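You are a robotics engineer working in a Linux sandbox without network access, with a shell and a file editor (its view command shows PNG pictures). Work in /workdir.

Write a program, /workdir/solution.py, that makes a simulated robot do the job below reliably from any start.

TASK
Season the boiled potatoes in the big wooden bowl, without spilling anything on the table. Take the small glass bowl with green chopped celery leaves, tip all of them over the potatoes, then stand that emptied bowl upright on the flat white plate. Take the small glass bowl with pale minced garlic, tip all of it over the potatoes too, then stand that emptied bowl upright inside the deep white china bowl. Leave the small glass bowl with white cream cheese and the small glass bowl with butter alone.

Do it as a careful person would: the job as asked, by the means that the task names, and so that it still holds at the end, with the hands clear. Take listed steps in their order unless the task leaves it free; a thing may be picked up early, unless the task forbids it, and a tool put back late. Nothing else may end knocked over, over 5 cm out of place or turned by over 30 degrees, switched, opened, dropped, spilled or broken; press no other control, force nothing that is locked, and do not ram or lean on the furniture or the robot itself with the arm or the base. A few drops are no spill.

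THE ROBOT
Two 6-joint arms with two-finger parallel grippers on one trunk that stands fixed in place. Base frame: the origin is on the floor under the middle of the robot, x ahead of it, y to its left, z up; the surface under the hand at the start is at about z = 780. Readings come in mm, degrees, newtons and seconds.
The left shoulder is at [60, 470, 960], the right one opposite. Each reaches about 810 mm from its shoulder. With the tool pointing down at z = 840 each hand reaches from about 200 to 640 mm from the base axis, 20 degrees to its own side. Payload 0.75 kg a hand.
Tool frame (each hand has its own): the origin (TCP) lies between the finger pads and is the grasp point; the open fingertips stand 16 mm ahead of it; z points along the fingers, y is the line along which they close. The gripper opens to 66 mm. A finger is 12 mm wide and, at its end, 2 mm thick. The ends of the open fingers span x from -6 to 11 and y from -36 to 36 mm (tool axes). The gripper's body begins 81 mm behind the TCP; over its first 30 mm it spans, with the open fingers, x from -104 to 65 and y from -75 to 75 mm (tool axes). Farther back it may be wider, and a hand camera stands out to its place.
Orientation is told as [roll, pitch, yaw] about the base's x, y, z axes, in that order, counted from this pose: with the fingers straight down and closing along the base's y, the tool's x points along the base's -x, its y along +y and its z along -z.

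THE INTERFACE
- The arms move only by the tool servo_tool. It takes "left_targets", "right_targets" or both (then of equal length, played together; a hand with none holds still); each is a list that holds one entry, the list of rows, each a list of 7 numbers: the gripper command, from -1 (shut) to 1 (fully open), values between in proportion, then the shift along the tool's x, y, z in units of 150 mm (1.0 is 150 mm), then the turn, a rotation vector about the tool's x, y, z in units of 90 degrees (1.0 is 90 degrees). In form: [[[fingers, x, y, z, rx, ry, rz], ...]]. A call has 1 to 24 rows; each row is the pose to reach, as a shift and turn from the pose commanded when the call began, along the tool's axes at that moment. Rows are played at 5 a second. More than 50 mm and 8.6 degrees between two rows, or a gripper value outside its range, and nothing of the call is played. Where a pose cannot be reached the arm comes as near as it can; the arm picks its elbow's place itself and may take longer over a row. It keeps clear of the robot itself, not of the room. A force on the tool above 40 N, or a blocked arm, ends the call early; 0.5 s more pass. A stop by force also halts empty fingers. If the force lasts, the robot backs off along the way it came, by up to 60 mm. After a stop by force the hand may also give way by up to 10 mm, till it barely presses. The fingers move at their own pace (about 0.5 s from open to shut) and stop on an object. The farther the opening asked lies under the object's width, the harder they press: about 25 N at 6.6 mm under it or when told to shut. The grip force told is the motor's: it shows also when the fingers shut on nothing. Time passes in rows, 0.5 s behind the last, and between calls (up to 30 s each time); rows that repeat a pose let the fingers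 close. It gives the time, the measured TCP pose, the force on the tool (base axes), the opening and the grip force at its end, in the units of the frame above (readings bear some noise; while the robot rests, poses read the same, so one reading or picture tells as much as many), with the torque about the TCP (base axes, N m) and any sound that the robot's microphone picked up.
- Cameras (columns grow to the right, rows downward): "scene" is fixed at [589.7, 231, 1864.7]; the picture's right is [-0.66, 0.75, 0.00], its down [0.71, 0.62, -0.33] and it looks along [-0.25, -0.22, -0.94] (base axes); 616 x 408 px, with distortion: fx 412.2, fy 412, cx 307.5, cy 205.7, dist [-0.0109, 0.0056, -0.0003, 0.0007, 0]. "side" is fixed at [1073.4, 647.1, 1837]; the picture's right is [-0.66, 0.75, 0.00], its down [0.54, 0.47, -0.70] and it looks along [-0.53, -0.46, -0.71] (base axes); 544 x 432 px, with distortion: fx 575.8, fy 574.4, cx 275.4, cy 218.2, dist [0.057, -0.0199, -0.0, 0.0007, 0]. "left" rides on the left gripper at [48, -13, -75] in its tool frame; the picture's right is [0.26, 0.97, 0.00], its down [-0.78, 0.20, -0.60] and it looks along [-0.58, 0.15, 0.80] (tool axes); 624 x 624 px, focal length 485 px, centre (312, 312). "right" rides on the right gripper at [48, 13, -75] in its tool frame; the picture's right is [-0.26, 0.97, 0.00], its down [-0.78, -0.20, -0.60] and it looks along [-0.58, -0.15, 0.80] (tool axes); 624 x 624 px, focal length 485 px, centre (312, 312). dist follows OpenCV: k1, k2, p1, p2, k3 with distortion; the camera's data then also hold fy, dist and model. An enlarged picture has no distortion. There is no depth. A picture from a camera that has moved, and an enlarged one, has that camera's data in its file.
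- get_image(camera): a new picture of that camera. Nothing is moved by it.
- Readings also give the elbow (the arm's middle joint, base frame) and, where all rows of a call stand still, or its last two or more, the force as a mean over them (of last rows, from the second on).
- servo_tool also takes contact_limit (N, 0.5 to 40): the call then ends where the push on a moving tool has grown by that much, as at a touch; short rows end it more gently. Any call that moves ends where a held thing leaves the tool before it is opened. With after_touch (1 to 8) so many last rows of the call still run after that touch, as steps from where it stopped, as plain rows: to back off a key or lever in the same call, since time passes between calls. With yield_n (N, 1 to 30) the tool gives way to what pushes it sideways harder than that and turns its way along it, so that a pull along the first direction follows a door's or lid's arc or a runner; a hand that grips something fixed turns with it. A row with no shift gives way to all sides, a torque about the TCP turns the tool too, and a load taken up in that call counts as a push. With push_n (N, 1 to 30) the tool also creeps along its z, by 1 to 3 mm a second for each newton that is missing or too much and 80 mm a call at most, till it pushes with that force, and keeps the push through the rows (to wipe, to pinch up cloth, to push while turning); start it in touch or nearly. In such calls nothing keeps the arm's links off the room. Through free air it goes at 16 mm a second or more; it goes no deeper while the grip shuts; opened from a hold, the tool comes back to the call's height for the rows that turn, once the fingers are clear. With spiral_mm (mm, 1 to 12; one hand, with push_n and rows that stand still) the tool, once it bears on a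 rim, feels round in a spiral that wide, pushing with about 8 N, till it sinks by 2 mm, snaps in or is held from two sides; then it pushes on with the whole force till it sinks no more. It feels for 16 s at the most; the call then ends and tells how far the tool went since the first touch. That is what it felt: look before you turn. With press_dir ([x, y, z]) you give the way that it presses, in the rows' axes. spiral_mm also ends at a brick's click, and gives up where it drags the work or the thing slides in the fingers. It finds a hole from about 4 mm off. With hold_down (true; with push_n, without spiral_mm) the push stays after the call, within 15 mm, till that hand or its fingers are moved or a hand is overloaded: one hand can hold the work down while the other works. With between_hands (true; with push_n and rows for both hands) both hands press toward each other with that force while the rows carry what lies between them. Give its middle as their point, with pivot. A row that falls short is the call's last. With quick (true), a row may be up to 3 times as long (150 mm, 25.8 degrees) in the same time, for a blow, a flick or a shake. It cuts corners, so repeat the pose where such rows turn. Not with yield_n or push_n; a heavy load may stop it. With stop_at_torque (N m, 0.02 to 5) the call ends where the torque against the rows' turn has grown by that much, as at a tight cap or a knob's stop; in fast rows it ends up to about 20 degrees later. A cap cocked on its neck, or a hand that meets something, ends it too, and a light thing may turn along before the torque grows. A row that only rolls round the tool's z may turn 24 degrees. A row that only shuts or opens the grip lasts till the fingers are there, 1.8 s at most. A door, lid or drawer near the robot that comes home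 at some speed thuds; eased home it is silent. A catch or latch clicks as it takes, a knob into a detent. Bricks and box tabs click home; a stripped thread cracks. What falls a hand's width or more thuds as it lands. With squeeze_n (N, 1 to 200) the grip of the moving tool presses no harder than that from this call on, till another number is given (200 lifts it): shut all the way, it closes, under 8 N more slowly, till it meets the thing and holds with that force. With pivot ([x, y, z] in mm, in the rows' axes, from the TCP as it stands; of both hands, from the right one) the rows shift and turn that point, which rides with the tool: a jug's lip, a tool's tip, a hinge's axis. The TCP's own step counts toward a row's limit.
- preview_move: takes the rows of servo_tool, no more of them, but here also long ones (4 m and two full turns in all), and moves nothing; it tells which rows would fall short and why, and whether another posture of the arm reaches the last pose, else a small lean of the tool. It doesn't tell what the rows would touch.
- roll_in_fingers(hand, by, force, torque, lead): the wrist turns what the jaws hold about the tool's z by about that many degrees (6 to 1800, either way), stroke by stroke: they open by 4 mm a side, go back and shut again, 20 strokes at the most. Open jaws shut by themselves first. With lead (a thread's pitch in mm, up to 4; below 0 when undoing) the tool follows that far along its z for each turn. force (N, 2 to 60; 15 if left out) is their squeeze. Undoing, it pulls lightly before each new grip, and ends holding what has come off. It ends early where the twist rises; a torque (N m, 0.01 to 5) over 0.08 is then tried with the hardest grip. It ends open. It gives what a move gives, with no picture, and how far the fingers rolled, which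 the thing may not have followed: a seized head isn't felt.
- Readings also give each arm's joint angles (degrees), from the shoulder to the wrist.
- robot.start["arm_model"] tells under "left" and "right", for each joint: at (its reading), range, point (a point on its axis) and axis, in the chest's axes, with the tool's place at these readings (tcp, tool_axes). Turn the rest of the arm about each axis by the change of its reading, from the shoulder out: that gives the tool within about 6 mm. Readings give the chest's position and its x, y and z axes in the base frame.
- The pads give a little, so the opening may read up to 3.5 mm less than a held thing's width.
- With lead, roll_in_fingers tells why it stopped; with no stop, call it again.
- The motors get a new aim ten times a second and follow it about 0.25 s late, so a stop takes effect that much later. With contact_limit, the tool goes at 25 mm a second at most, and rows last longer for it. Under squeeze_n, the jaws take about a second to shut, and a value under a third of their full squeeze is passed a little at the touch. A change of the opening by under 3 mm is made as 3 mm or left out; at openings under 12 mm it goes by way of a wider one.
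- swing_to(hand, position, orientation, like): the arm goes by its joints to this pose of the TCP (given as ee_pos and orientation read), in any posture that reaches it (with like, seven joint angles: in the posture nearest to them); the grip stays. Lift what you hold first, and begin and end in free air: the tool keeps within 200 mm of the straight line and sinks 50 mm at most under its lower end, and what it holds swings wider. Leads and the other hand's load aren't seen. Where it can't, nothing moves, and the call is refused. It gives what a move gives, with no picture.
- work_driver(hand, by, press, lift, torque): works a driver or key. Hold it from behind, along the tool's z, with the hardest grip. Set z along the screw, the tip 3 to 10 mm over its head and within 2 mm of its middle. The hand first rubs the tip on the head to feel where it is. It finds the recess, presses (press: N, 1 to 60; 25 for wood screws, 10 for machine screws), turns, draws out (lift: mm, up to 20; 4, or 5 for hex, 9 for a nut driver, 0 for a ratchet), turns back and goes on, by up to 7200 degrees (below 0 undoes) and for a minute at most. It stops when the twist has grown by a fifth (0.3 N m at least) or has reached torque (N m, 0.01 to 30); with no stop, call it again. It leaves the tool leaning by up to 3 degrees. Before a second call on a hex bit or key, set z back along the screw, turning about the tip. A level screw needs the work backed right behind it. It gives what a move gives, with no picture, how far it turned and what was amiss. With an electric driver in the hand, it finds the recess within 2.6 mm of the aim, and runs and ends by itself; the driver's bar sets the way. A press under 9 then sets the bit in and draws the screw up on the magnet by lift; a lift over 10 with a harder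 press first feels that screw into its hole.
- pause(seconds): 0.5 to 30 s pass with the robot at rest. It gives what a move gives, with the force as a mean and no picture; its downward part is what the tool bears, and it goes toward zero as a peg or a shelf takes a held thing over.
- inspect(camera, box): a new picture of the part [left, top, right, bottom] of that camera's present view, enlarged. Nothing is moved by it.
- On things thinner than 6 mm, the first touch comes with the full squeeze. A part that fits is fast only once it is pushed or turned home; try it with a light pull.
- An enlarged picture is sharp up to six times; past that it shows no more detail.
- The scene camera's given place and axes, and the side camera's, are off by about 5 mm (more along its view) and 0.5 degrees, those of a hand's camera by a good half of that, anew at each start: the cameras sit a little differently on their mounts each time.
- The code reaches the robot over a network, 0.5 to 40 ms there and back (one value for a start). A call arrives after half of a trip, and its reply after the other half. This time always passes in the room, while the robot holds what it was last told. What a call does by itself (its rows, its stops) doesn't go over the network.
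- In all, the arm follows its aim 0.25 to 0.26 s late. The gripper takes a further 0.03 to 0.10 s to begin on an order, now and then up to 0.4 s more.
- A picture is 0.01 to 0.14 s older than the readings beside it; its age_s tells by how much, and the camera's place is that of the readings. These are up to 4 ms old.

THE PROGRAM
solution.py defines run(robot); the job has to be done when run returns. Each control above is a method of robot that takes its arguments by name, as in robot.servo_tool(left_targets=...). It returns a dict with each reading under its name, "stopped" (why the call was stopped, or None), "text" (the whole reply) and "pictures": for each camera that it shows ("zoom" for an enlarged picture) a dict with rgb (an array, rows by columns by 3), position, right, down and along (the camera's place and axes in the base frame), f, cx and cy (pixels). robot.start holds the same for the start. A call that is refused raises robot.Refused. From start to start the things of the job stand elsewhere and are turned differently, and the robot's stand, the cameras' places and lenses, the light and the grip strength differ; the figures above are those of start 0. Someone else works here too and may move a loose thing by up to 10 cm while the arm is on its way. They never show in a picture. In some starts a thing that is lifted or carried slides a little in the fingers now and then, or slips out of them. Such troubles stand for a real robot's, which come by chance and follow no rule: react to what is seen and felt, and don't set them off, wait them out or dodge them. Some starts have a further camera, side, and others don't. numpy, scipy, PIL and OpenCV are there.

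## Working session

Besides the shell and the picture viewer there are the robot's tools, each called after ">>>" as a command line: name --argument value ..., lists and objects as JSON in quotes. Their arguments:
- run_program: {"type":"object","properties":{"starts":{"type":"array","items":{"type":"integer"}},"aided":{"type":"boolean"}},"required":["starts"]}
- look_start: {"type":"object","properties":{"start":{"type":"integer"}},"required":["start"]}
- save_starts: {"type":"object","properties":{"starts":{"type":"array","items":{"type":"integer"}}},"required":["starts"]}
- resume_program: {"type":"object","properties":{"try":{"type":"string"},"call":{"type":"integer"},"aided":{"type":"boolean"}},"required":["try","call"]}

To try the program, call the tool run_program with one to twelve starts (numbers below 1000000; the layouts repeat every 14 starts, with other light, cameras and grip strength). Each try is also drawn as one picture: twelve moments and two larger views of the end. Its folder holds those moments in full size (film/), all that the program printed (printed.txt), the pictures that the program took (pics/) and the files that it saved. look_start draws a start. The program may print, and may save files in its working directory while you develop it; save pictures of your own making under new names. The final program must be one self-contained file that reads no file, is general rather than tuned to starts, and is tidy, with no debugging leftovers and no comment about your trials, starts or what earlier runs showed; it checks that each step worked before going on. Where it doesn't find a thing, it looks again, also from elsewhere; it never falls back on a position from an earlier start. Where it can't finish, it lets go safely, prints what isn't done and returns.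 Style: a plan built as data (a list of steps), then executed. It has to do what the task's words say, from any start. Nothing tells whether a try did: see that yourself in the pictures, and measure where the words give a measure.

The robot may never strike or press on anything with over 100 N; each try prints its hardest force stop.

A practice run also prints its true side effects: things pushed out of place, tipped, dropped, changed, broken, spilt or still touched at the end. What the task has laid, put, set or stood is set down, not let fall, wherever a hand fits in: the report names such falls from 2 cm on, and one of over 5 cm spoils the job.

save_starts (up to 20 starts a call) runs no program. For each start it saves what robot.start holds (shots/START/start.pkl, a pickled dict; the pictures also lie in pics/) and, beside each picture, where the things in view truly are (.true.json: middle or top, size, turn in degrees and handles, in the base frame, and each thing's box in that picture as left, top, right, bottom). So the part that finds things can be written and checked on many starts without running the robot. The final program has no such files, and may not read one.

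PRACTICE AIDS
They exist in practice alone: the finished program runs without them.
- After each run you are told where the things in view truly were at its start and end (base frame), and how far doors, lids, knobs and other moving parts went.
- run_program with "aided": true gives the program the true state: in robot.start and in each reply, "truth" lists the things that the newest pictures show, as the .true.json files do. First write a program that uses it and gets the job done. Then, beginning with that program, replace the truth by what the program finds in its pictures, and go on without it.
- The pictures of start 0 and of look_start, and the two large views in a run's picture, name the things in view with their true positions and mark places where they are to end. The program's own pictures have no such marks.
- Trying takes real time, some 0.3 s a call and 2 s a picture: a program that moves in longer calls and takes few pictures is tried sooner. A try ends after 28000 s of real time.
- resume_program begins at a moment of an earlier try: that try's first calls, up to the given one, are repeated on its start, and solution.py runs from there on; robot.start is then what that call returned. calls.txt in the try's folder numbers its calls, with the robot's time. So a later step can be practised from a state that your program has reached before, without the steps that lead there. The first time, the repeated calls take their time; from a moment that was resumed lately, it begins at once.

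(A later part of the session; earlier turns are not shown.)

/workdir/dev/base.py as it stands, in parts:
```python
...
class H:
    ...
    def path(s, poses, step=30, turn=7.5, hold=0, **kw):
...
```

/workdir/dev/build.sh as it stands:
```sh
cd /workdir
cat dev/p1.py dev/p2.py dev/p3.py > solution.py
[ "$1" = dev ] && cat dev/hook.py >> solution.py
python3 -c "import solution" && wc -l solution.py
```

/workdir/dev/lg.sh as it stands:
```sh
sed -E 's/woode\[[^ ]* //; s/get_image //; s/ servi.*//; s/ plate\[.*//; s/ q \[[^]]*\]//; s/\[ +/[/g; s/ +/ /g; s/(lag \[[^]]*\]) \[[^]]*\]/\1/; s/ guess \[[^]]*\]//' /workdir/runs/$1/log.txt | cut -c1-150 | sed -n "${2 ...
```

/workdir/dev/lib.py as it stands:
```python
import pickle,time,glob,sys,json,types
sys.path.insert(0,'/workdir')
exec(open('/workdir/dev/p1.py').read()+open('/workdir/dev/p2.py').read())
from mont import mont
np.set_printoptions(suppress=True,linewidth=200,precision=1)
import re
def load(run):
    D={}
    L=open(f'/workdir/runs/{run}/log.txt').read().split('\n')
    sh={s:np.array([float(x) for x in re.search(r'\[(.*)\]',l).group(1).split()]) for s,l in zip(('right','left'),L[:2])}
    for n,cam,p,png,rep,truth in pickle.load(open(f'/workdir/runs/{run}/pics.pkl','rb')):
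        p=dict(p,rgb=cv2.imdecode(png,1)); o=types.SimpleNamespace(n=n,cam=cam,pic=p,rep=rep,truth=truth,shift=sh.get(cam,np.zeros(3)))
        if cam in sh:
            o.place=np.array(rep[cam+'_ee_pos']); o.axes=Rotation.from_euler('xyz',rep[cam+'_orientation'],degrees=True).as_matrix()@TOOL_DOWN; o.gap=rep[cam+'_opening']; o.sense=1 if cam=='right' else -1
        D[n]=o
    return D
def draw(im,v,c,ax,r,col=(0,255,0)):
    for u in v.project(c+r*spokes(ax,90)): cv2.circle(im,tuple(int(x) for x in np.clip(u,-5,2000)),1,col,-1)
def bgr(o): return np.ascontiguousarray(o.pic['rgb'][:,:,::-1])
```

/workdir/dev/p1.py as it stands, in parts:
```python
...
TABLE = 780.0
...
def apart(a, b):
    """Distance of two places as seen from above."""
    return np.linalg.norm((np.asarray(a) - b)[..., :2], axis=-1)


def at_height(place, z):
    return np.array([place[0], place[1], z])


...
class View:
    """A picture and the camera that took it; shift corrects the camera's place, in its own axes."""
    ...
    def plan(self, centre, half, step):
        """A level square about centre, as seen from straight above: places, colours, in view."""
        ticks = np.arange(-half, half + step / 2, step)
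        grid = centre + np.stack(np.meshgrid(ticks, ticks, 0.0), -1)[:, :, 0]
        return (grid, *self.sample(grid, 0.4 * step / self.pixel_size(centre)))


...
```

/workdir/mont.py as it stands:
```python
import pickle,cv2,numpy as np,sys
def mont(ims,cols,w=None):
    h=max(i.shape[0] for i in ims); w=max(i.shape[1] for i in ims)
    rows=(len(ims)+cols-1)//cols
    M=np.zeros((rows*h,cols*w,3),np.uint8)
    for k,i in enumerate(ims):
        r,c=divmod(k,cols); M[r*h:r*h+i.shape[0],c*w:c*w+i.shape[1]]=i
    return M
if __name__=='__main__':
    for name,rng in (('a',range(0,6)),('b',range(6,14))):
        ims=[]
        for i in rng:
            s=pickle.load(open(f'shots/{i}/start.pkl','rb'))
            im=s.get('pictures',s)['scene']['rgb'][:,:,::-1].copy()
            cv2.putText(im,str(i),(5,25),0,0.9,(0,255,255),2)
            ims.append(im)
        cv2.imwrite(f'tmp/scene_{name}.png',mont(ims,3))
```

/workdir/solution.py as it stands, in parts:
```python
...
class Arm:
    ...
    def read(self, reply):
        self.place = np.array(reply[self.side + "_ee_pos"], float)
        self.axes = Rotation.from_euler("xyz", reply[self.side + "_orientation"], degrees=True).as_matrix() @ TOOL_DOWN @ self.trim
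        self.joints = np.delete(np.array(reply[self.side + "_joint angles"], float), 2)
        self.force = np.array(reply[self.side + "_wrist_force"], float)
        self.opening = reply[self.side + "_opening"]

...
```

>>> run_program --starts '[50,54,59]' --aided true

```text
start 50: the program ran to its end; ended at 192 s after 183 calls; force stops 0; side effects: none; picture: runs/054_start50/film.png
truly, at the start (base frame, mm): small glass bowl middle [600.0, -180.0, 801.0], turned -90.0 degrees; wooden bowl middle [580.0, 50.0, 822.0], turned -90.0 degrees; side plate middle [445.0, -190.0, 790.0], turned -90.0 degrees; small glass bowl middle [593.0, 293.0, 801.0], turned -13.0 degrees; serving dish middle [410.0, 364.0, 814.0], turned 73.0 degrees; serving spoon middle [484.0, 46.0, 845.0], turned -134.0 degrees; potato piece middle [507.0, 61.0, 798.0], turned -89.0 degrees; potato piece middle [521.0, 75.0, 795.0], turned -89.0 degrees; potato piece middle [531.0, 47.0, 815.0], turned -97.0 degrees; potato piece middle [537.0, -10.0, 800.0], turned -90.0 degrees; potato piece middle [570.0, 95.0, 814.0], turned -86.0 degrees; potato piece middle [523.0, 30.0, 798.0], turned -93.0 degrees; potato piece middle [554.0, -25.0, 801.0], turned -92.0 degrees; potato piece middle [552.0, 74.0, 797.0], turned -91.0 degrees; potato piece middle [559.0, 10.0, 814.0], turned -89.0 degrees; potato piece middle [563.0, 50.0, 811.0], turned -85.0 degrees
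truly, at the end (base frame, mm): small glass bowl middle [601.0, -188.0, 801.0], turned 178.0 degrees; wooden bowl middle [580.0, 50.0, 822.0], turned -90.0 degrees; side plate middle [445.0, -190.0, 790.0], turned -90.0 degrees; small glass bowl middle [593.0, 293.0, 801.0], turned -13.0 degrees; serving dish middle [410.0, 364.0, 814.0], turned 73.0 degrees; dish cloth middle [651.0, -651.0, 769.0], its own corners [[484.0, -523.0, 769.0], [521.0, -808.0, 769.0], [809.0, -775.0, 769.0], [771.0, -490.0, 770.0]], 100% lying open; teaspoon middle [670.0, 750.0, 787.0], turned -78.0 degrees
^^^^^^^^^^
  File "solution.py", line 1089, in attempt
    action(*arguments)
    ~~~~~~^^^^^^^^^^^^
  File "solution.py", line 1138, in g
    try: return f(self,*a)
                ~^^^^^^^^^
  File "solution.py", line 872, in take
    rim = self.pinch(arm, azimuth, rim, tight=housed and target.tight)
  File "solution.py", line 1191, in _pinch2
    arm.shift(80*UP); arm.park(); self.robot.get_image(camera='scene'); _log('PHASE',v,_S['n']); arm.swing_to(*Grip(arm.sense).overlooking(rim,azimuth))
                                  ^^^^^^^^^^
AttributeError: 'Job' object has no attribute 'robot'

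start 54: the program ran to its end; ended at 209 s after 197 calls; force stops 0; side effects: none; picture: runs/054_start54/film.png
truly, at the start (base frame, mm): small glass bowl middle [550.0, -230.0, 801.0], turned -90.0 degrees; wooden bowl middle [530.0, 0.0, 822.0], turned -90.0 degrees; side plate middle [395.0, -240.0, 790.0], turned -90.0 degrees; small glass bowl middle [540.0, 230.0, 801.0], turned -90.0 degrees; serving dish middle [402.0, 280.0, 814.0], turned -88.0 degrees; serving spoon middle [434.0, -4.0, 845.0], turned -134.0 degrees; potato piece middle [457.0, 11.0, 798.0], turned -89.0 degrees; potato piece middle [471.0, 25.0, 795.0], turned -89.0 degrees; potato piece middle [481.0, -2.0, 815.0], turned -97.0 degrees; potato piece middle [520.0, 45.0, 814.0], turned -86.0 degrees; potato piece middle [473.0, -19.0, 798.0], turned -93.0 degrees; potato piece middle [502.0, 24.0, 797.0], turned -91.0 degrees; potato piece middle [513.0, 0.0, 811.0], turned -85.0 degrees; potato piece middle [509.0, -40.0, 814.0], turned -89.0 degrees; potato piece middle [534.0, 22.0, 809.0], turned -97.0 degrees; potato piece middle [498.0, -21.0, 794.0], turned -89.0 degrees
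truly, at the end (base frame, mm): small glass bowl middle [556.0, -234.0, 801.0], turned 180.0 degrees; wooden bowl middle [530.0, 0.0, 822.0], turned -90.0 degrees; side plate middle [417.0, -323.0, 790.0], turned -90.0 degrees; small glass bowl middle [540.0, 230.0, 801.0], turned -90.0 degrees; serving dish middle [402.0, 280.0, 814.0], turned -88.0 degrees; teaspoon middle [620.0, 700.0, 787.0], turned -78.0 degrees; dish cloth middle [601.0, -701.0, 769.0], its own corners [[434.0, -573.0, 769.0], [471.0, -857.0, 769.0], [759.0, -825.0, 769.0], [721.0, -540.0, 770.0]], 100% lying open
^^^^^^^^^^
  File "solution.py", line 1089, in attempt
    action(*arguments)
    ~~~~~~^^^^^^^^^^^^
  File "solution.py", line 1138, in g
    try: return f(self,*a)
                ~^^^^^^^^^
  File "solution.py", line 872, in take
    rim = self.pinch(arm, azimuth, rim, tight=housed and target.tight)
  File "solution.py", line 1191, in _pinch2
    arm.shift(80*UP); arm.park(); self.robot.get_image(camera='scene'); _log('PHASE',v,_S['n']); arm.swing_to(*Grip(arm.sense).overlooking(rim,azimuth))
                                  ^^^^^^^^^^
AttributeError: 'Job' object has no attribute 'robot'

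start 59: the program ran to its end; ended at 193 s after 184 calls; force stops 0; side effects: none; picture: runs/054_start59/film.png
truly, at the start (base frame, mm): small glass bowl middle [550.0, -230.0, 801.0], turned -90.0 degrees; wooden bowl middle [530.0, 0.0, 822.0], turned -90.0 degrees; side plate middle [395.0, -240.0, 790.0], turned -90.0 degrees; small glass bowl middle [545.0, 264.0, 801.0], turned 3.0 degrees; serving dish middle [366.0, 296.0, 814.0], turned -111.0 degrees; serving spoon middle [434.0, -4.0, 845.0], turned -134.0 degrees; potato piece middle [487.0, -59.0, 800.0], turned -90.0 degrees; potato piece middle [457.0, 11.0, 798.0], turned -89.0 degrees; potato piece middle [481.0, -2.0, 815.0], turned -97.0 degrees; potato piece middle [473.0, -19.0, 798.0], turned -93.0 degrees; potato piece middle [504.0, -75.0, 801.0], turned -92.0 degrees; potato piece middle [509.0, -40.0, 814.0], turned -89.0 degrees; potato piece middle [471.0, 25.0, 795.0], turned -89.0 degrees; potato piece middle [520.0, 45.0, 814.0], turned -86.0 degrees; potato piece middle [494.0, -38.0, 794.0], turned -98.0 degrees; potato piece middle [531.0, -61.0, 814.0], turned -83.0 degrees
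truly, at the end (base frame, mm): small glass bowl middle [543.0, -248.0, 801.0], turned -164.0 degrees; wooden bowl middle [530.0, 0.0, 822.0], turned -90.0 degrees; side plate middle [392.0, -240.0, 790.0], turned -91.0 degrees; small glass bowl middle [545.0, 264.0, 801.0], turned 3.0 degrees; serving dish middle [366.0, 296.0, 814.0], turned -111.0 degrees; dish cloth middle [601.0, -701.0, 769.0], its own corners [[434.0, -573.0, 769.0], [471.0, -857.0, 769.0], [759.0, -825.0, 769.0], [721.0, -540.0, 770.0]], 100% lying open; teaspoon middle [620.0, 700.0, 787.0], turned -78.0 degrees
^^^^^^^^^^
  File "solution.py", line 1089, in attempt
    action(*arguments)
    ~~~~~~^^^^^^^^^^^^
  File "solution.py", line 1138, in g
    try: return f(self,*a)
                ~^^^^^^^^^
  File "solution.py", line 872, in take
    rim = self.pinch(arm, azimuth, rim, tight=housed and target.tight)
  File "solution.py", line 1191, in _pinch2
    arm.shift(80*UP); arm.park(); self.robot.get_image(camera='scene'); _log('PHASE',v,_S['n']); arm.swing_to(*Grip(arm.sense).overlooking(rim,azimuth))
                                  ^^^^^^^^^^
AttributeError: 'Job' object has no attribute 'robot'
```

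```bash
cd /workdir && ls runs/054_start54/film; python3 - <<'EOF'
import cv2,glob,numpy as np,sys
sys.path.insert(0,'/workdir')
from mont import mont
ims=[]
for s in (50,54,59):
    f=sorted(glob.glob(f'/workdir/runs/054_start{s}/film/*.png'))
    im=cv2.imread(f[11]); im=(255*(im/255.)**0.8).astype(np.uint8); ims.append(im)
cv2.imwrite('/workdir/tmp/a.png',mont(ims,3))
EOF
grep -E "PIC" runs/054_start54/log.txt | grep -o "#[0-9]* \|plate[^ ]*" | tr '\n' ' ' | sed 's/#/\n#/g' | grep plate | awk '{if($2!=p)print; p=$2}'; grep -h DEPTH runs/054*/log.txt | awk '{printf "%s ",$2}'; grep -h SETB runs/054*/log.txt
```

```text
00_0s.png
01_10s.png
02_28s.png
03_46s.png
04_63s.png
05_80s.png
06_91s.png
07_110s.png
08_129s.png
09_152s.png
10_180s.png
11_209s.png
#3  plate[395,-240,790]/0 
#29  plate[417,-323,790]/0 
1.3 1.7 7.9 2.2 1.1 0.1 -0.2 -40.7 0.3 1.9 1.6 1.4 -0.6 2.1 1.4 1.4 1.7 0.3 0.9 2.2 1.1 2.0 2.1 1.6 2.4 1.1 -41.1 1.7 2.8 2.5 0.7 2.6 1.4 2.0 1.7 1.0 SETBACK the fingers didn't get the glass bowl's wall
SETBACK the glass bowl no longer shows under the hand
SETBACK the glass bowl no longer shows under the hand
SETBACK the fingers didn't get the glass bowl's wall
```

View /workdir/tmp/a.png

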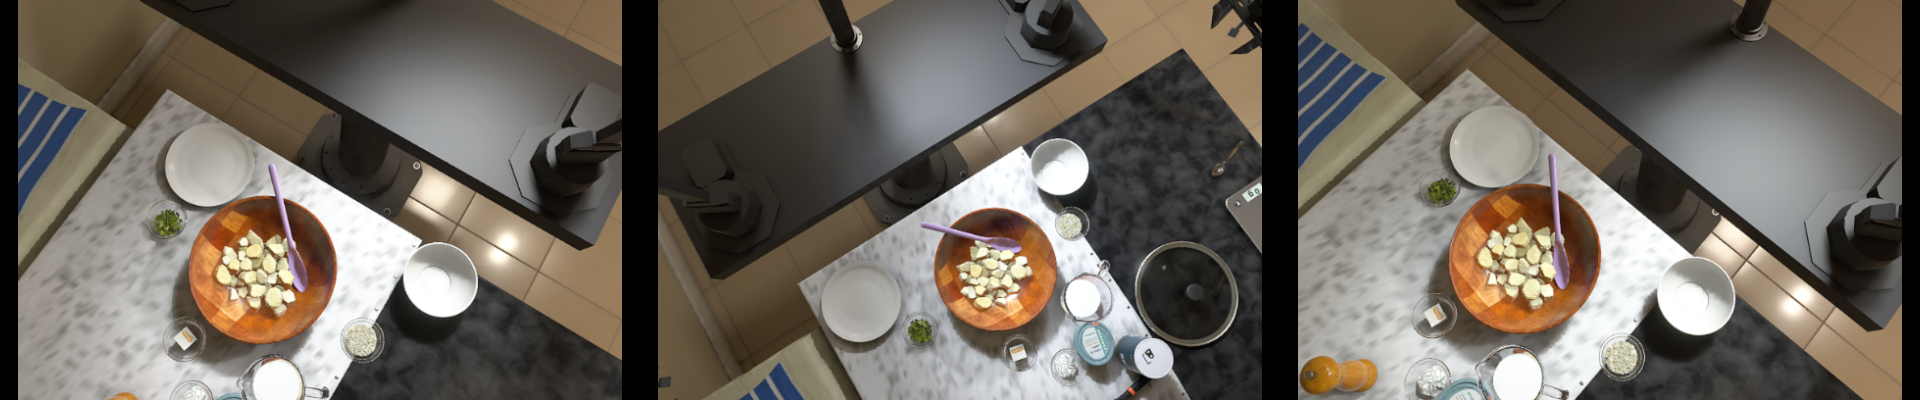

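```bash
cd /workdir
sed -i "s/arm.park(); self.robot.get_image/arm.park(); arm.robot.get_image/" dev/shut2.py; echo "10 15:0" > tmp/variants; sh dev/build.sh dev; cat dev/shut2.py >> solution.py; sh dev/lg.sh 054_start54 1 75 | grep -v "match_\|fit_" | tail -32 | cut -c1-120
```

```text
1166 solution.py
 #20 PIC right glass[558,-233,803]/7
AFTER 2:6 20
DEPTH -0.6
 #21 r n1 [529.1 -263.9 821.3] lag [1.1 -6.3 1.7] F [-11.3 -6.6 6.2] gap 2.6 res 3.4 t 29
 #22 r n4 [526.5 -262.9 817.3] lag [-1.5 -5.3 -2.3] F [-15.4 -5.5 2.3] gap 15.6 res -0.2 t 30
 #23 r n8 [510.2 -272.5 874.2] lag [-0.3 -2.2 -17.2] F [16.2 6.2 -6.2] gap 15.6 res -11.2 t 33
 #24 r n4 [498.1 -254.1 881. ] lag [0.2 -4. -17. ] F [17.1 7.8 -3.8] gap 33.6 res -10.1 t 34
 #25 r n2 [504.5 -248.8 880.1] lag [1.3 -1.8 1.3] F [0.9 1.8 6.6] gap 33.6 res 3.4 t 35
 #26 PIC right glass[556,-234,801]/0
 #27 r n4 [507.8 -261.3 846. ] lag [1.3 -0.8 1.7] F [2.6 1.7 4.8] gap 33.6 res 2.9 t 36
 #28 r n2 [508.3 -264.4 827.7] lag [-2.4 -3.7 -1.8] F [-14.8 -6.6 3.1] gap 33.6 res 0.4 t 37
 #29 PIC right glass[556,-234,801]/0
 #30 r n1 [517.4 -259.5 826.9] lag [-2.3 -3.7 -3.4] F [-14.3 -6.7 2.6] gap 33.6 res -0.6 t 38
 #31 r n4 [518.2 -258.4 827.2] lag [-1.5 -2.6 -3.1] F [-13.1 -5.3 2.3] gap 7.2 res -0.6 t 40
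 #32 r n1 [521.1 -258.7 825. ] lag [0.3 -2.2 0.2] F [-3.8 -1.5 4.9] gap 7.2 res 2.1 t 41
 #33 r n1 [520.2 -259.6 814.7] lag [-0.6 -3.1 -1.1] F [-13.1 -3.8 3.7] gap 7.2 res 1.0 t 41
 #34 PIC right glass[554,-237,804]/9
BEFORE 2:6 34 t 41.40
 #35 r n7 [522.2 -259.4 815.8] lag [1.4 -2.9 0. ] F [-11.7 -3.3 6.1] gap 4.3 res 2.5 t 43
 #36 PIC right glass[559,-242,805]/14
AFTER 2:6 36
DEPTH 2.1
 #37 r n1 [522.1 -258.5 816.2] lag [6.1 -10. 0.4] F [-6.7 -6.8 5.6] gap 4.3 res 2.5 t 44
 #38 r n4 [519.8 -254. 815.9] lag [3.8 -5.5 0.1] F [-0.2 -1.1 4.2] gap 16.3 res 1.8 t 46
 #39 r n8 [495.5 -257.4 870. ] lag [1.1 -4.4 -17.5] F [14.2 5. -5.6] gap 16.3 res -11.1 t 48
 #40 r n7 [515.9 -283.4 892.4] lag [-2.3 -2.9 -3.2] F [-17.5 -4.7 -1.1] gap 34.3 res -2.1 t 50
 #41 r n3 [522.9 -281.4 861.4] lag [-1.7 -4.4 -0.9] F [-11.1 -4.3 3.2] gap 34.3 res 0.9 t 51
 #42 PIC right glass[555,-239,801]/0
 #43 r n2 [529.5 -282.4 845.5] lag [-3.7 -3. -2.5] F [-16.2 -3.8 3. ] gap 34.3 res -0.0 t 52
 #44 r n2 [535.9 -280.6 834.2] lag [-1.6 -3.7 -1.1] F [-12.9 -2.3 3.4] gap 34.3 res 0.9 t 53
 #45 PIC right glass[555,-239,801]/0
 #46 r n4 [536. -280.2 833.3] lag [-1.5 -3.3 -2. ] F [-10.5 -2.5 3.3] gap 6.5 res 0.4 t 55
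```

>>> run_program --starts '[50,54,59]' --aided true

```text
start 50: the program ran to its end; ended at 185 s after 167 calls; force stops 0; side effects: none; picture: runs/055_start50/film.png
truly, at the start (base frame, mm): small glass bowl middle [600.0, -180.0, 801.0], turned -90.0 degrees; wooden bowl middle [580.0, 50.0, 822.0], turned -90.0 degrees; side plate middle [445.0, -190.0, 790.0], turned -90.0 degrees; small glass bowl middle [593.0, 293.0, 801.0], turned -13.0 degrees; serving dish middle [410.0, 364.0, 814.0], turned 73.0 degrees; serving spoon middle [484.0, 46.0, 845.0], turned -134.0 degrees; potato piece middle [507.0, 61.0, 798.0], turned -89.0 degrees; potato piece middle [521.0, 75.0, 795.0], turned -89.0 degrees; potato piece middle [531.0, 47.0, 815.0], turned -97.0 degrees; potato piece middle [537.0, -10.0, 800.0], turned -90.0 degrees; potato piece middle [570.0, 95.0, 814.0], turned -86.0 degrees; potato piece middle [523.0, 30.0, 798.0], turned -93.0 degrees; potato piece middle [554.0, -25.0, 801.0], turned -92.0 degrees; potato piece middle [552.0, 74.0, 797.0], turned -91.0 degrees; potato piece middle [559.0, 10.0, 814.0], turned -89.0 degrees; potato piece middle [563.0, 50.0, 811.0], turned -85.0 degrees
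truly, at the end (base frame, mm): small glass bowl middle [601.0, -194.0, 801.0], turned -153.0 degrees; wooden bowl middle [580.0, 50.0, 822.0], turned -90.0 degrees; side plate middle [442.0, -191.0, 790.0], turned -92.0 degrees; small glass bowl middle [593.0, 293.0, 801.0], turned -13.0 degrees; serving dish middle [410.0, 364.0, 814.0], turned 73.0 degrees; dish cloth middle [651.0, -651.0, 769.0], its own corners [[484.0, -523.0, 769.0], [521.0, -808.0, 769.0], [809.0, -775.0, 769.0], [771.0, -490.0, 770.0]], 100% lying open; teaspoon middle [670.0, 750.0, 787.0], turned -78.0 degrees

start 54: the program ran to its end; ended at 191 s after 170 calls; force stops 0; side effects: none; picture: runs/055_start54/film.png
truly, at the start (base frame, mm): small glass bowl middle [550.0, -230.0, 801.0], turned -90.0 degrees; wooden bowl middle [530.0, 0.0, 822.0], turned -90.0 degrees; side plate middle [395.0, -240.0, 790.0], turned -90.0 degrees; small glass bowl middle [540.0, 230.0, 801.0], turned -90.0 degrees; serving dish middle [402.0, 280.0, 814.0], turned -88.0 degrees; serving spoon middle [434.0, -4.0, 845.0], turned -134.0 degrees; potato piece middle [457.0, 11.0, 798.0], turned -89.0 degrees; potato piece middle [471.0, 25.0, 795.0], turned -89.0 degrees; potato piece middle [481.0, -2.0, 815.0], turned -97.0 degrees; potato piece middle [520.0, 45.0, 814.0], turned -86.0 degrees; potato piece middle [473.0, -19.0, 798.0], turned -93.0 degrees; potato piece middle [502.0, 24.0, 797.0], turned -91.0 degrees; potato piece middle [513.0, 0.0, 811.0], turned -85.0 degrees; potato piece middle [509.0, -40.0, 814.0], turned -89.0 degrees; potato piece middle [534.0, 22.0, 809.0], turned -97.0 degrees; potato piece middle [498.0, -21.0, 794.0], turned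 -89.0 degrees
truly, at the end (base frame, mm): small glass bowl middle [552.0, -236.0, 801.0], turned -168.0 degrees; wooden bowl middle [530.0, 0.0, 822.0], turned -90.0 degrees; side plate middle [395.0, -240.0, 790.0], turned -90.0 degrees; small glass bowl middle [540.0, 230.0, 801.0], turned -90.0 degrees; serving dish middle [402.0, 280.0, 814.0], turned -88.0 degrees; teaspoon middle [620.0, 700.0, 787.0], turned -78.0 degrees; dish cloth middle [601.0, -701.0, 769.0], its own corners [[434.0, -573.0, 769.0], [471.0, -857.0, 769.0], [759.0, -825.0, 769.0], [721.0, -540.0, 770.0]], 100% lying open

start 59: the program ran to its end; ended at 184 s after 166 calls; force stops 0; side effects: none; picture: runs/055_start59/film.png
truly, at the start (base frame, mm): small glass bowl middle [550.0, -230.0, 801.0], turned -90.0 degrees; wooden bowl middle [530.0, 0.0, 822.0], turned -90.0 degrees; side plate middle [395.0, -240.0, 790.0], turned -90.0 degrees; small glass bowl middle [545.0, 264.0, 801.0], turned 3.0 degrees; serving dish middle [366.0, 296.0, 814.0], turned -111.0 degrees; serving spoon middle [434.0, -4.0, 845.0], turned -134.0 degrees; potato piece middle [487.0, -59.0, 800.0], turned -90.0 degrees; potato piece middle [457.0, 11.0, 798.0], turned -89.0 degrees; potato piece middle [481.0, -2.0, 815.0], turned -97.0 degrees; potato piece middle [473.0, -19.0, 798.0], turned -93.0 degrees; potato piece middle [504.0, -75.0, 801.0], turned -92.0 degrees; potato piece middle [509.0, -40.0, 814.0], turned -89.0 degrees; potato piece middle [471.0, 25.0, 795.0], turned -89.0 degrees; potato piece middle [520.0, 45.0, 814.0], turned -86.0 degrees; potato piece middle [494.0, -38.0, 794.0], turned -98.0 degrees; potato piece middle [531.0, -61.0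, 814.0], turned -83.0 degrees
truly, at the end (base frame, mm): small glass bowl middle [549.0, -239.0, 801.0], turned -102.0 degrees; wooden bowl middle [530.0, 0.0, 822.0], turned -90.0 degrees; side plate middle [389.0, -241.0, 790.0], turned -91.0 degrees; small glass bowl middle [545.0, 264.0, 801.0], turned 3.0 degrees; serving dish middle [366.0, 296.0, 814.0], turned -111.0 degrees; dish cloth middle [601.0, -701.0, 769.0], its own corners [[434.0, -573.0, 769.0], [471.0, -857.0, 769.0], [759.0, -825.0, 769.0], [721.0, -540.0, 770.0]], 100% lying open; teaspoon middle [620.0, 700.0, 787.0], turned -78.0 degrees
```

```bash
cd /workdir && python3 dev/specks.py 055_start50 055_start54 055_start59; grep -h DEPTH runs/055*/log.txt | awk '{printf "%s ",$2}'; grep -h SETB runs/055*/log.txt; python3 - <<'EOF'
import cv2,glob,numpy as np,sys
sys.path.insert(0,'/workdir')
from mont import mont
ims=[]
for s in (50,54,59):
    f=sorted(glob.glob(f'/workdir/runs/055_start{s}/pics/*_scene.png'))
    im=cv2.imread(f[-1])[80:,:420]; im=(255*(im/255.)**0.8).astype(np.uint8); ims.append(cv2.resize(im,None,fx=1.4,fy=1.4))
cv2.imwrite('/workdir/tmp/a.png',mont(ims,3))
EOF
```

```text
055_start50 [([360.0, -232.0], 0.27), ([198.0, -194.0], 0.32)]
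055_start54 []
055_start59 []
13.0 13.2 13.9 13.1 12.9 12.7 13.3 14.5 12.8 11.3 12.7 14.5 12.8 14.1 13.6 13.6 13.2 12.4 13.9 14.0 13.2 12.5 13.4 13.6 14.0 13.4 13.1 13.3 14.1 15.0 
```

View /workdir/tmp/a.png

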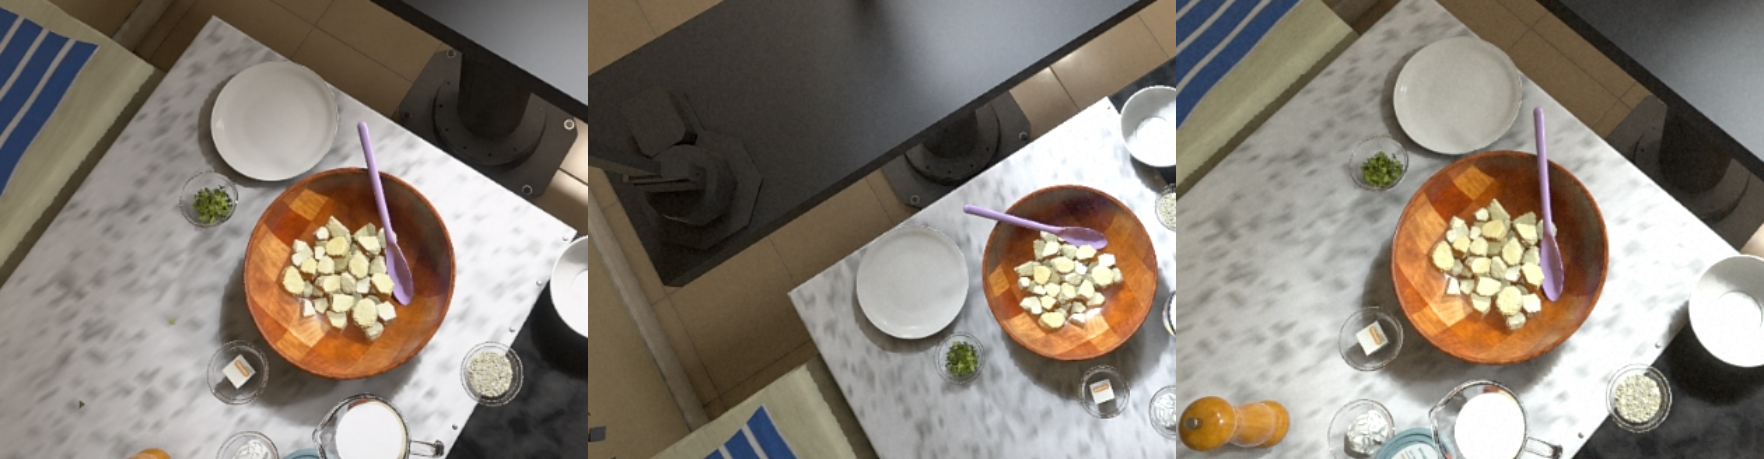

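```bash
cd /workdir
cat > dev/rs.py <<'EOF'


def run(robot):
    v=open('/workdir/tmp/variants').read().split()[0]
    def shot():
        r=robot.get_image(camera='scene'); T=min([t for t in r['truth'] if t['name']=='small glass bowl'],key=lambda t:t['centre'][1]); return View(r['pictures']['scene']),T
    def rows(R,**k): return robot.servo_tool(right_targets=[R],**k)
    a,T=shot(); c=at_height(T['centre'],TABLE); gap=7.0
    for part in v.split('+'):
        kind,*x=part.split(':'); x=[float(u) for u in x]; g=2*gap/66-1
        if kind=='p': robot.pause(seconds=x[0])
        if kind=='s': r=rows([[-1,0,0,0,0,0,0]]*int(x[1] if len(x)>1 else 7),squeeze_n=x[0]); gap=0
        if kind=='g': gap=x[0]; r=rows([[2*gap/66-1,0,0,0,0,0,0]]*4,squeeze_n=200.0)
        if kind=='z': r=rows([[g,0,0,x[0]/150*k/3,0,0,0] for k in (1,2,3)]); print('z',r['right_ee_pos'][2]-robot.start['right_ee_pos'][2])
    b,U=shot()
    g,A,valid=a.plan(c+[80,0,0],300,1.5); B=b.plan(c+[80,0,0],300,1.5)[1]; B*=A.mean()/B.mean()
    f=lambda I:(lambda L:cv2.GaussianBlur(L,(0,0),1.5)-cv2.GaussianBlur(L,(0,0),6))(np.log(I[...,2]+8))
    d=f(A)-f(B); ok=valid&(cv2.erode(A.min(-1),np.ones((17,17)))>40)&(apart(g,c)>62)
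    n,lab,st,ce=cv2.connectedComponentsWithStats(((d>0.07)&ok).astype(np.uint8))
    print(v,'tilt',T['tilt'],U['tilt'],'gap',r['right_opening'],'SPECKS',[((g[int(y),int(x)]-c)[:2].round().tolist(),round(float(d[lab==i].max()),2)) for i,(x,y) in enumerate(ce) if i and st[i,4]>=4])
EOF
cat dev/p1.py dev/rs.py > solution.py; echo "p:0.5+s:16" > tmp/variants
```

```text
(no output)
```

>>> resume_program --try "043_start50" --call 18 --aided true

```text
start 50: the program ran to its end; ended at 29 s after 4 calls; force stops 0; side effects: herb bowl is still touched; picture: runs/056_start50/film.png
truly, at the start (base frame, mm): small glass bowl middle [600.0, -180.0, 801.0], turned -90.0 degrees; wooden bowl middle [580.0, 50.0, 822.0], turned -90.0 degrees; side plate middle [445.0, -190.0, 790.0], turned -90.0 degrees; small glass bowl middle [593.0, 293.0, 801.0], turned -13.0 degrees; serving dish middle [410.0, 364.0, 814.0], turned 73.0 degrees; serving spoon middle [484.0, 46.0, 845.0], turned -134.0 degrees; potato piece middle [507.0, 61.0, 798.0], turned -89.0 degrees; potato piece middle [521.0, 75.0, 795.0], turned -89.0 degrees; potato piece middle [531.0, 47.0, 815.0], turned -97.0 degrees; potato piece middle [537.0, -10.0, 800.0], turned -90.0 degrees; potato piece middle [570.0, 95.0, 814.0], turned -86.0 degrees; potato piece middle [523.0, 30.0, 798.0], turned -93.0 degrees; potato piece middle [554.0, -25.0, 801.0], turned -92.0 degrees; potato piece middle [552.0, 74.0, 797.0], turned -91.0 degrees; potato piece middle [559.0, 10.0, 814.0], turned -89.0 degrees; potato piece middle [563.0, 50.0, 811.0], turned -85.0 degrees
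truly, at the end (base frame, mm): small glass bowl middle [602.0, -180.0, 801.0], turned -92.0 degrees; wooden bowl middle [580.0, 50.0, 822.0], turned -90.0 degrees; side plate middle [445.0, -190.0, 790.0], turned -90.0 degrees; small glass bowl middle [593.0, 293.0, 801.0], turned -13.0 degrees; serving dish middle [410.0, 364.0, 814.0], turned 73.0 degrees; potato piece middle [589.0, -43.0, 807.0], turned -90.0 degrees; potato piece middle [598.0, -31.0, 802.0], turned -95.0 degrees; potato piece middle [554.0, -25.0, 801.0], turned -92.0 degrees; potato piece middle [570.0, -16.0, 793.0], turned -90.0 degrees; potato piece middle [581.0, -11.0, 814.0], turned -83.0 degrees; potato piece middle [537.0, -10.0, 800.0], turned -90.0 degrees; potato piece middle [637.0, -18.0, 812.0], turned -89.0 degrees; potato piece middle [606.0, -9.0, 816.0], turned -80.0 degrees; potato piece middle [559.0, 10.0, 814.0], turned -89.0 degrees; potato piece middle [634.0, 1.0, 797.0], turned -70.0 degrees; potato piece middle [590.0, 12.0, 814.0], turned -91.0 degrees
p:0.5+s:16 tilt 0 0 gap 3.7 SPECKS [([100.0, -141.0], 0.09), ([-158.0, -9.0], 0.15)]
```

>>> resume_program --try "043_start52" --call 18 --aided true

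```text
start 52: the program ran to its end; ended at 29 s after 4 calls; force stops 0; side effects: herb bowl is still touched; picture: runs/057_start52/film.png
truly, at the start (base frame, mm): small glass bowl middle [600.0, -230.0, 801.0], turned -90.0 degrees; wooden bowl middle [580.0, 0.0, 822.0], turned -90.0 degrees; side plate middle [426.0, -287.0, 790.0], turned -102.0 degrees; small glass bowl middle [584.0, 313.0, 801.0], turned 74.0 degrees; serving dish middle [417.0, 321.0, 814.0], turned 1.0 degrees; serving spoon middle [484.0, -4.0, 845.0], turned -134.0 degrees; potato piece middle [507.0, 11.0, 798.0], turned -89.0 degrees; potato piece middle [522.0, -20.0, 798.0], turned -93.0 degrees; potato piece middle [531.0, -3.0, 815.0], turned -97.0 degrees; potato piece middle [537.0, -60.0, 800.0], turned -90.0 degrees; potato piece middle [559.0, -40.0, 814.0], turned -89.0 degrees; potato piece middle [554.0, -75.0, 801.0], turned -92.0 degrees; potato piece middle [544.0, -38.0, 794.0], turned -98.0 degrees; potato piece middle [521.0, 25.0, 795.0], turned -89.0 degrees; potato piece middle [548.0, -22.0, 794.0], turned -89.0 degrees; potato piece middle [563.0, 0.0, 811.0], turned -85.0 degrees
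truly, at the end (base frame, mm): small glass bowl middle [599.0, -231.0, 801.0], turned -89.0 degrees; wooden bowl middle [580.0, 0.0, 822.0], turned -90.0 degrees; side plate middle [426.0, -287.0, 790.0], turned -102.0 degrees; small glass bowl middle [584.0, 313.0, 801.0], turned 74.0 degrees; serving dish middle [417.0, 321.0, 814.0], turned 1.0 degrees; potato piece middle [589.0, -93.0, 807.0], turned -90.0 degrees; potato piece middle [598.0, -81.0, 802.0], turned -95.0 degrees; potato piece middle [554.0, -75.0, 801.0], turned -92.0 degrees; potato piece middle [570.0, -66.0, 793.0], turned -90.0 degrees; potato piece middle [581.0, -61.0, 814.0], turned -83.0 degrees; potato piece middle [537.0, -60.0, 800.0], turned -90.0 degrees; potato piece middle [637.0, -68.0, 812.0], turned -89.0 degrees; potato piece middle [606.0, -59.0, 816.0], turned -80.0 degrees; potato piece middle [559.0, -40.0, 814.0], turned -89.0 degrees; potato piece middle [590.0, -38.0, 814.0], turned -91.0 degrees; potato piece middle [634.0, -49.0, 797.0], turned -70.0 degrees
p:0.5+s:16 tilt 7 1 gap 3.0 SPECKS [([144.0, -160.0], 0.08), ([-146.0, -54.0], 0.1), ([-154.0, -50.0], 0.1), ([-142.0, -21.0], 0.16)]
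```

>>> resume_program --try "043_start54" --call 18 --aided true

```text
start 54: the program ran to its end; ended at 30 s after 4 calls; force stops 0; side effects: herb bowl is still touched; picture: runs/058_start54/film.png
truly, at the start (base frame, mm): small glass bowl middle [550.0, -230.0, 801.0], turned -90.0 degrees; wooden bowl middle [530.0, 0.0, 822.0], turned -90.0 degrees; side plate middle [395.0, -240.0, 790.0], turned -90.0 degrees; small glass bowl middle [540.0, 230.0, 801.0], turned -90.0 degrees; serving dish middle [402.0, 280.0, 814.0], turned -88.0 degrees; serving spoon middle [434.0, -4.0, 845.0], turned -134.0 degrees; potato piece middle [457.0, 11.0, 798.0], turned -89.0 degrees; potato piece middle [471.0, 25.0, 795.0], turned -89.0 degrees; potato piece middle [481.0, -2.0, 815.0], turned -97.0 degrees; potato piece middle [520.0, 45.0, 814.0], turned -86.0 degrees; potato piece middle [473.0, -19.0, 798.0], turned -93.0 degrees; potato piece middle [502.0, 24.0, 797.0], turned -91.0 degrees; potato piece middle [513.0, 0.0, 811.0], turned -85.0 degrees; potato piece middle [509.0, -40.0, 814.0], turned -89.0 degrees; potato piece middle [534.0, 22.0, 809.0], turned -97.0 degrees; potato piece middle [498.0, -21.0, 794.0], turned -89.0 degrees
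truly, at the end (base frame, mm): small glass bowl middle [553.0, -232.0, 802.0], turned -96.0 degrees; wooden bowl middle [530.0, 0.0, 822.0], turned -90.0 degrees; side plate middle [395.0, -240.0, 790.0], turned -90.0 degrees; small glass bowl middle [540.0, 230.0, 801.0], turned -90.0 degrees; serving dish middle [402.0, 280.0, 814.0], turned -88.0 degrees; potato piece middle [539.0, -93.0, 807.0], turned -90.0 degrees; potato piece middle [548.0, -81.0, 802.0], turned -95.0 degrees; potato piece middle [504.0, -75.0, 801.0], turned -92.0 degrees; potato piece middle [520.0, -66.0, 793.0], turned -90.0 degrees; potato piece middle [531.0, -61.0, 814.0], turned -83.0 degrees; potato piece middle [587.0, -68.0, 812.0], turned -89.0 degrees; potato piece middle [487.0, -59.0, 800.0], turned -90.0 degrees; potato piece middle [556.0, -59.0, 816.0], turned -80.0 degrees; potato piece middle [509.0, -40.0, 814.0], turned -89.0 degrees; potato piece middle [584.0, -48.0, 797.0], turned -70.0 degrees; potato piece middle [540.0, -38.0, 814.0], turned -91.0 degrees
p:0.5+s:16 tilt 1 2 gap 3.6 SPECKS [([16.0, -110.0], 0.1)]
```

>>> resume_program --try "043_start59" --call 17 --aided true

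```text
start 59: the program ran to its end; ended at 29 s after 4 calls; force stops 0; side effects: herb bowl is still touched; picture: runs/059_start59/film.png
truly, at the start (base frame, mm): small glass bowl middle [550.0, -230.0, 801.0], turned -90.0 degrees; wooden bowl middle [530.0, 0.0, 822.0], turned -90.0 degrees; side plate middle [395.0, -240.0, 790.0], turned -90.0 degrees; small glass bowl middle [545.0, 264.0, 801.0], turned 3.0 degrees; serving dish middle [366.0, 296.0, 814.0], turned -111.0 degrees; serving spoon middle [434.0, -4.0, 845.0], turned -134.0 degrees; potato piece middle [487.0, -59.0, 800.0], turned -90.0 degrees; potato piece middle [457.0, 11.0, 798.0], turned -89.0 degrees; potato piece middle [481.0, -2.0, 815.0], turned -97.0 degrees; potato piece middle [473.0, -19.0, 798.0], turned -93.0 degrees; potato piece middle [504.0, -75.0, 801.0], turned -92.0 degrees; potato piece middle [509.0, -40.0, 814.0], turned -89.0 degrees; potato piece middle [471.0, 25.0, 795.0], turned -89.0 degrees; potato piece middle [520.0, 45.0, 814.0], turned -86.0 degrees; potato piece middle [494.0, -38.0, 794.0], turned -98.0 degrees; potato piece middle [531.0, -61.0, 814.0], turned -83.0 degrees
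truly, at the end (base frame, mm): small glass bowl middle [550.0, -230.0, 801.0], turned -91.0 degrees; wooden bowl middle [530.0, 0.0, 822.0], turned -90.0 degrees; side plate middle [395.0, -240.0, 790.0], turned -90.0 degrees; small glass bowl middle [545.0, 264.0, 801.0], turned 3.0 degrees; serving dish middle [366.0, 296.0, 814.0], turned -111.0 degrees; potato piece middle [539.0, -93.0, 807.0], turned -90.0 degrees; potato piece middle [548.0, -81.0, 802.0], turned -95.0 degrees; potato piece middle [504.0, -75.0, 801.0], turned -92.0 degrees; potato piece middle [520.0, -66.0, 793.0], turned -90.0 degrees; potato piece middle [531.0, -61.0, 814.0], turned -83.0 degrees; potato piece middle [487.0, -59.0, 800.0], turned -90.0 degrees; potato piece middle [587.0, -68.0, 812.0], turned -89.0 degrees; potato piece middle [556.0, -59.0, 816.0], turned -80.0 degrees; potato piece middle [509.0, -40.0, 814.0], turned -89.0 degrees; potato piece middle [540.0, -38.0, 814.0], turned -91.0 degrees; potato piece middle [494.0, -38.0, 794.0], turned -98.0 degrees
p:0.5+s:16 tilt 4 0 gap 2.9 SPECKS [([132.0, -138.0], 0.15), ([36.0, -123.0], 0.71), ([65.0, -114.0], 0.11), ([314.0, 138.0], 0.52)]
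```

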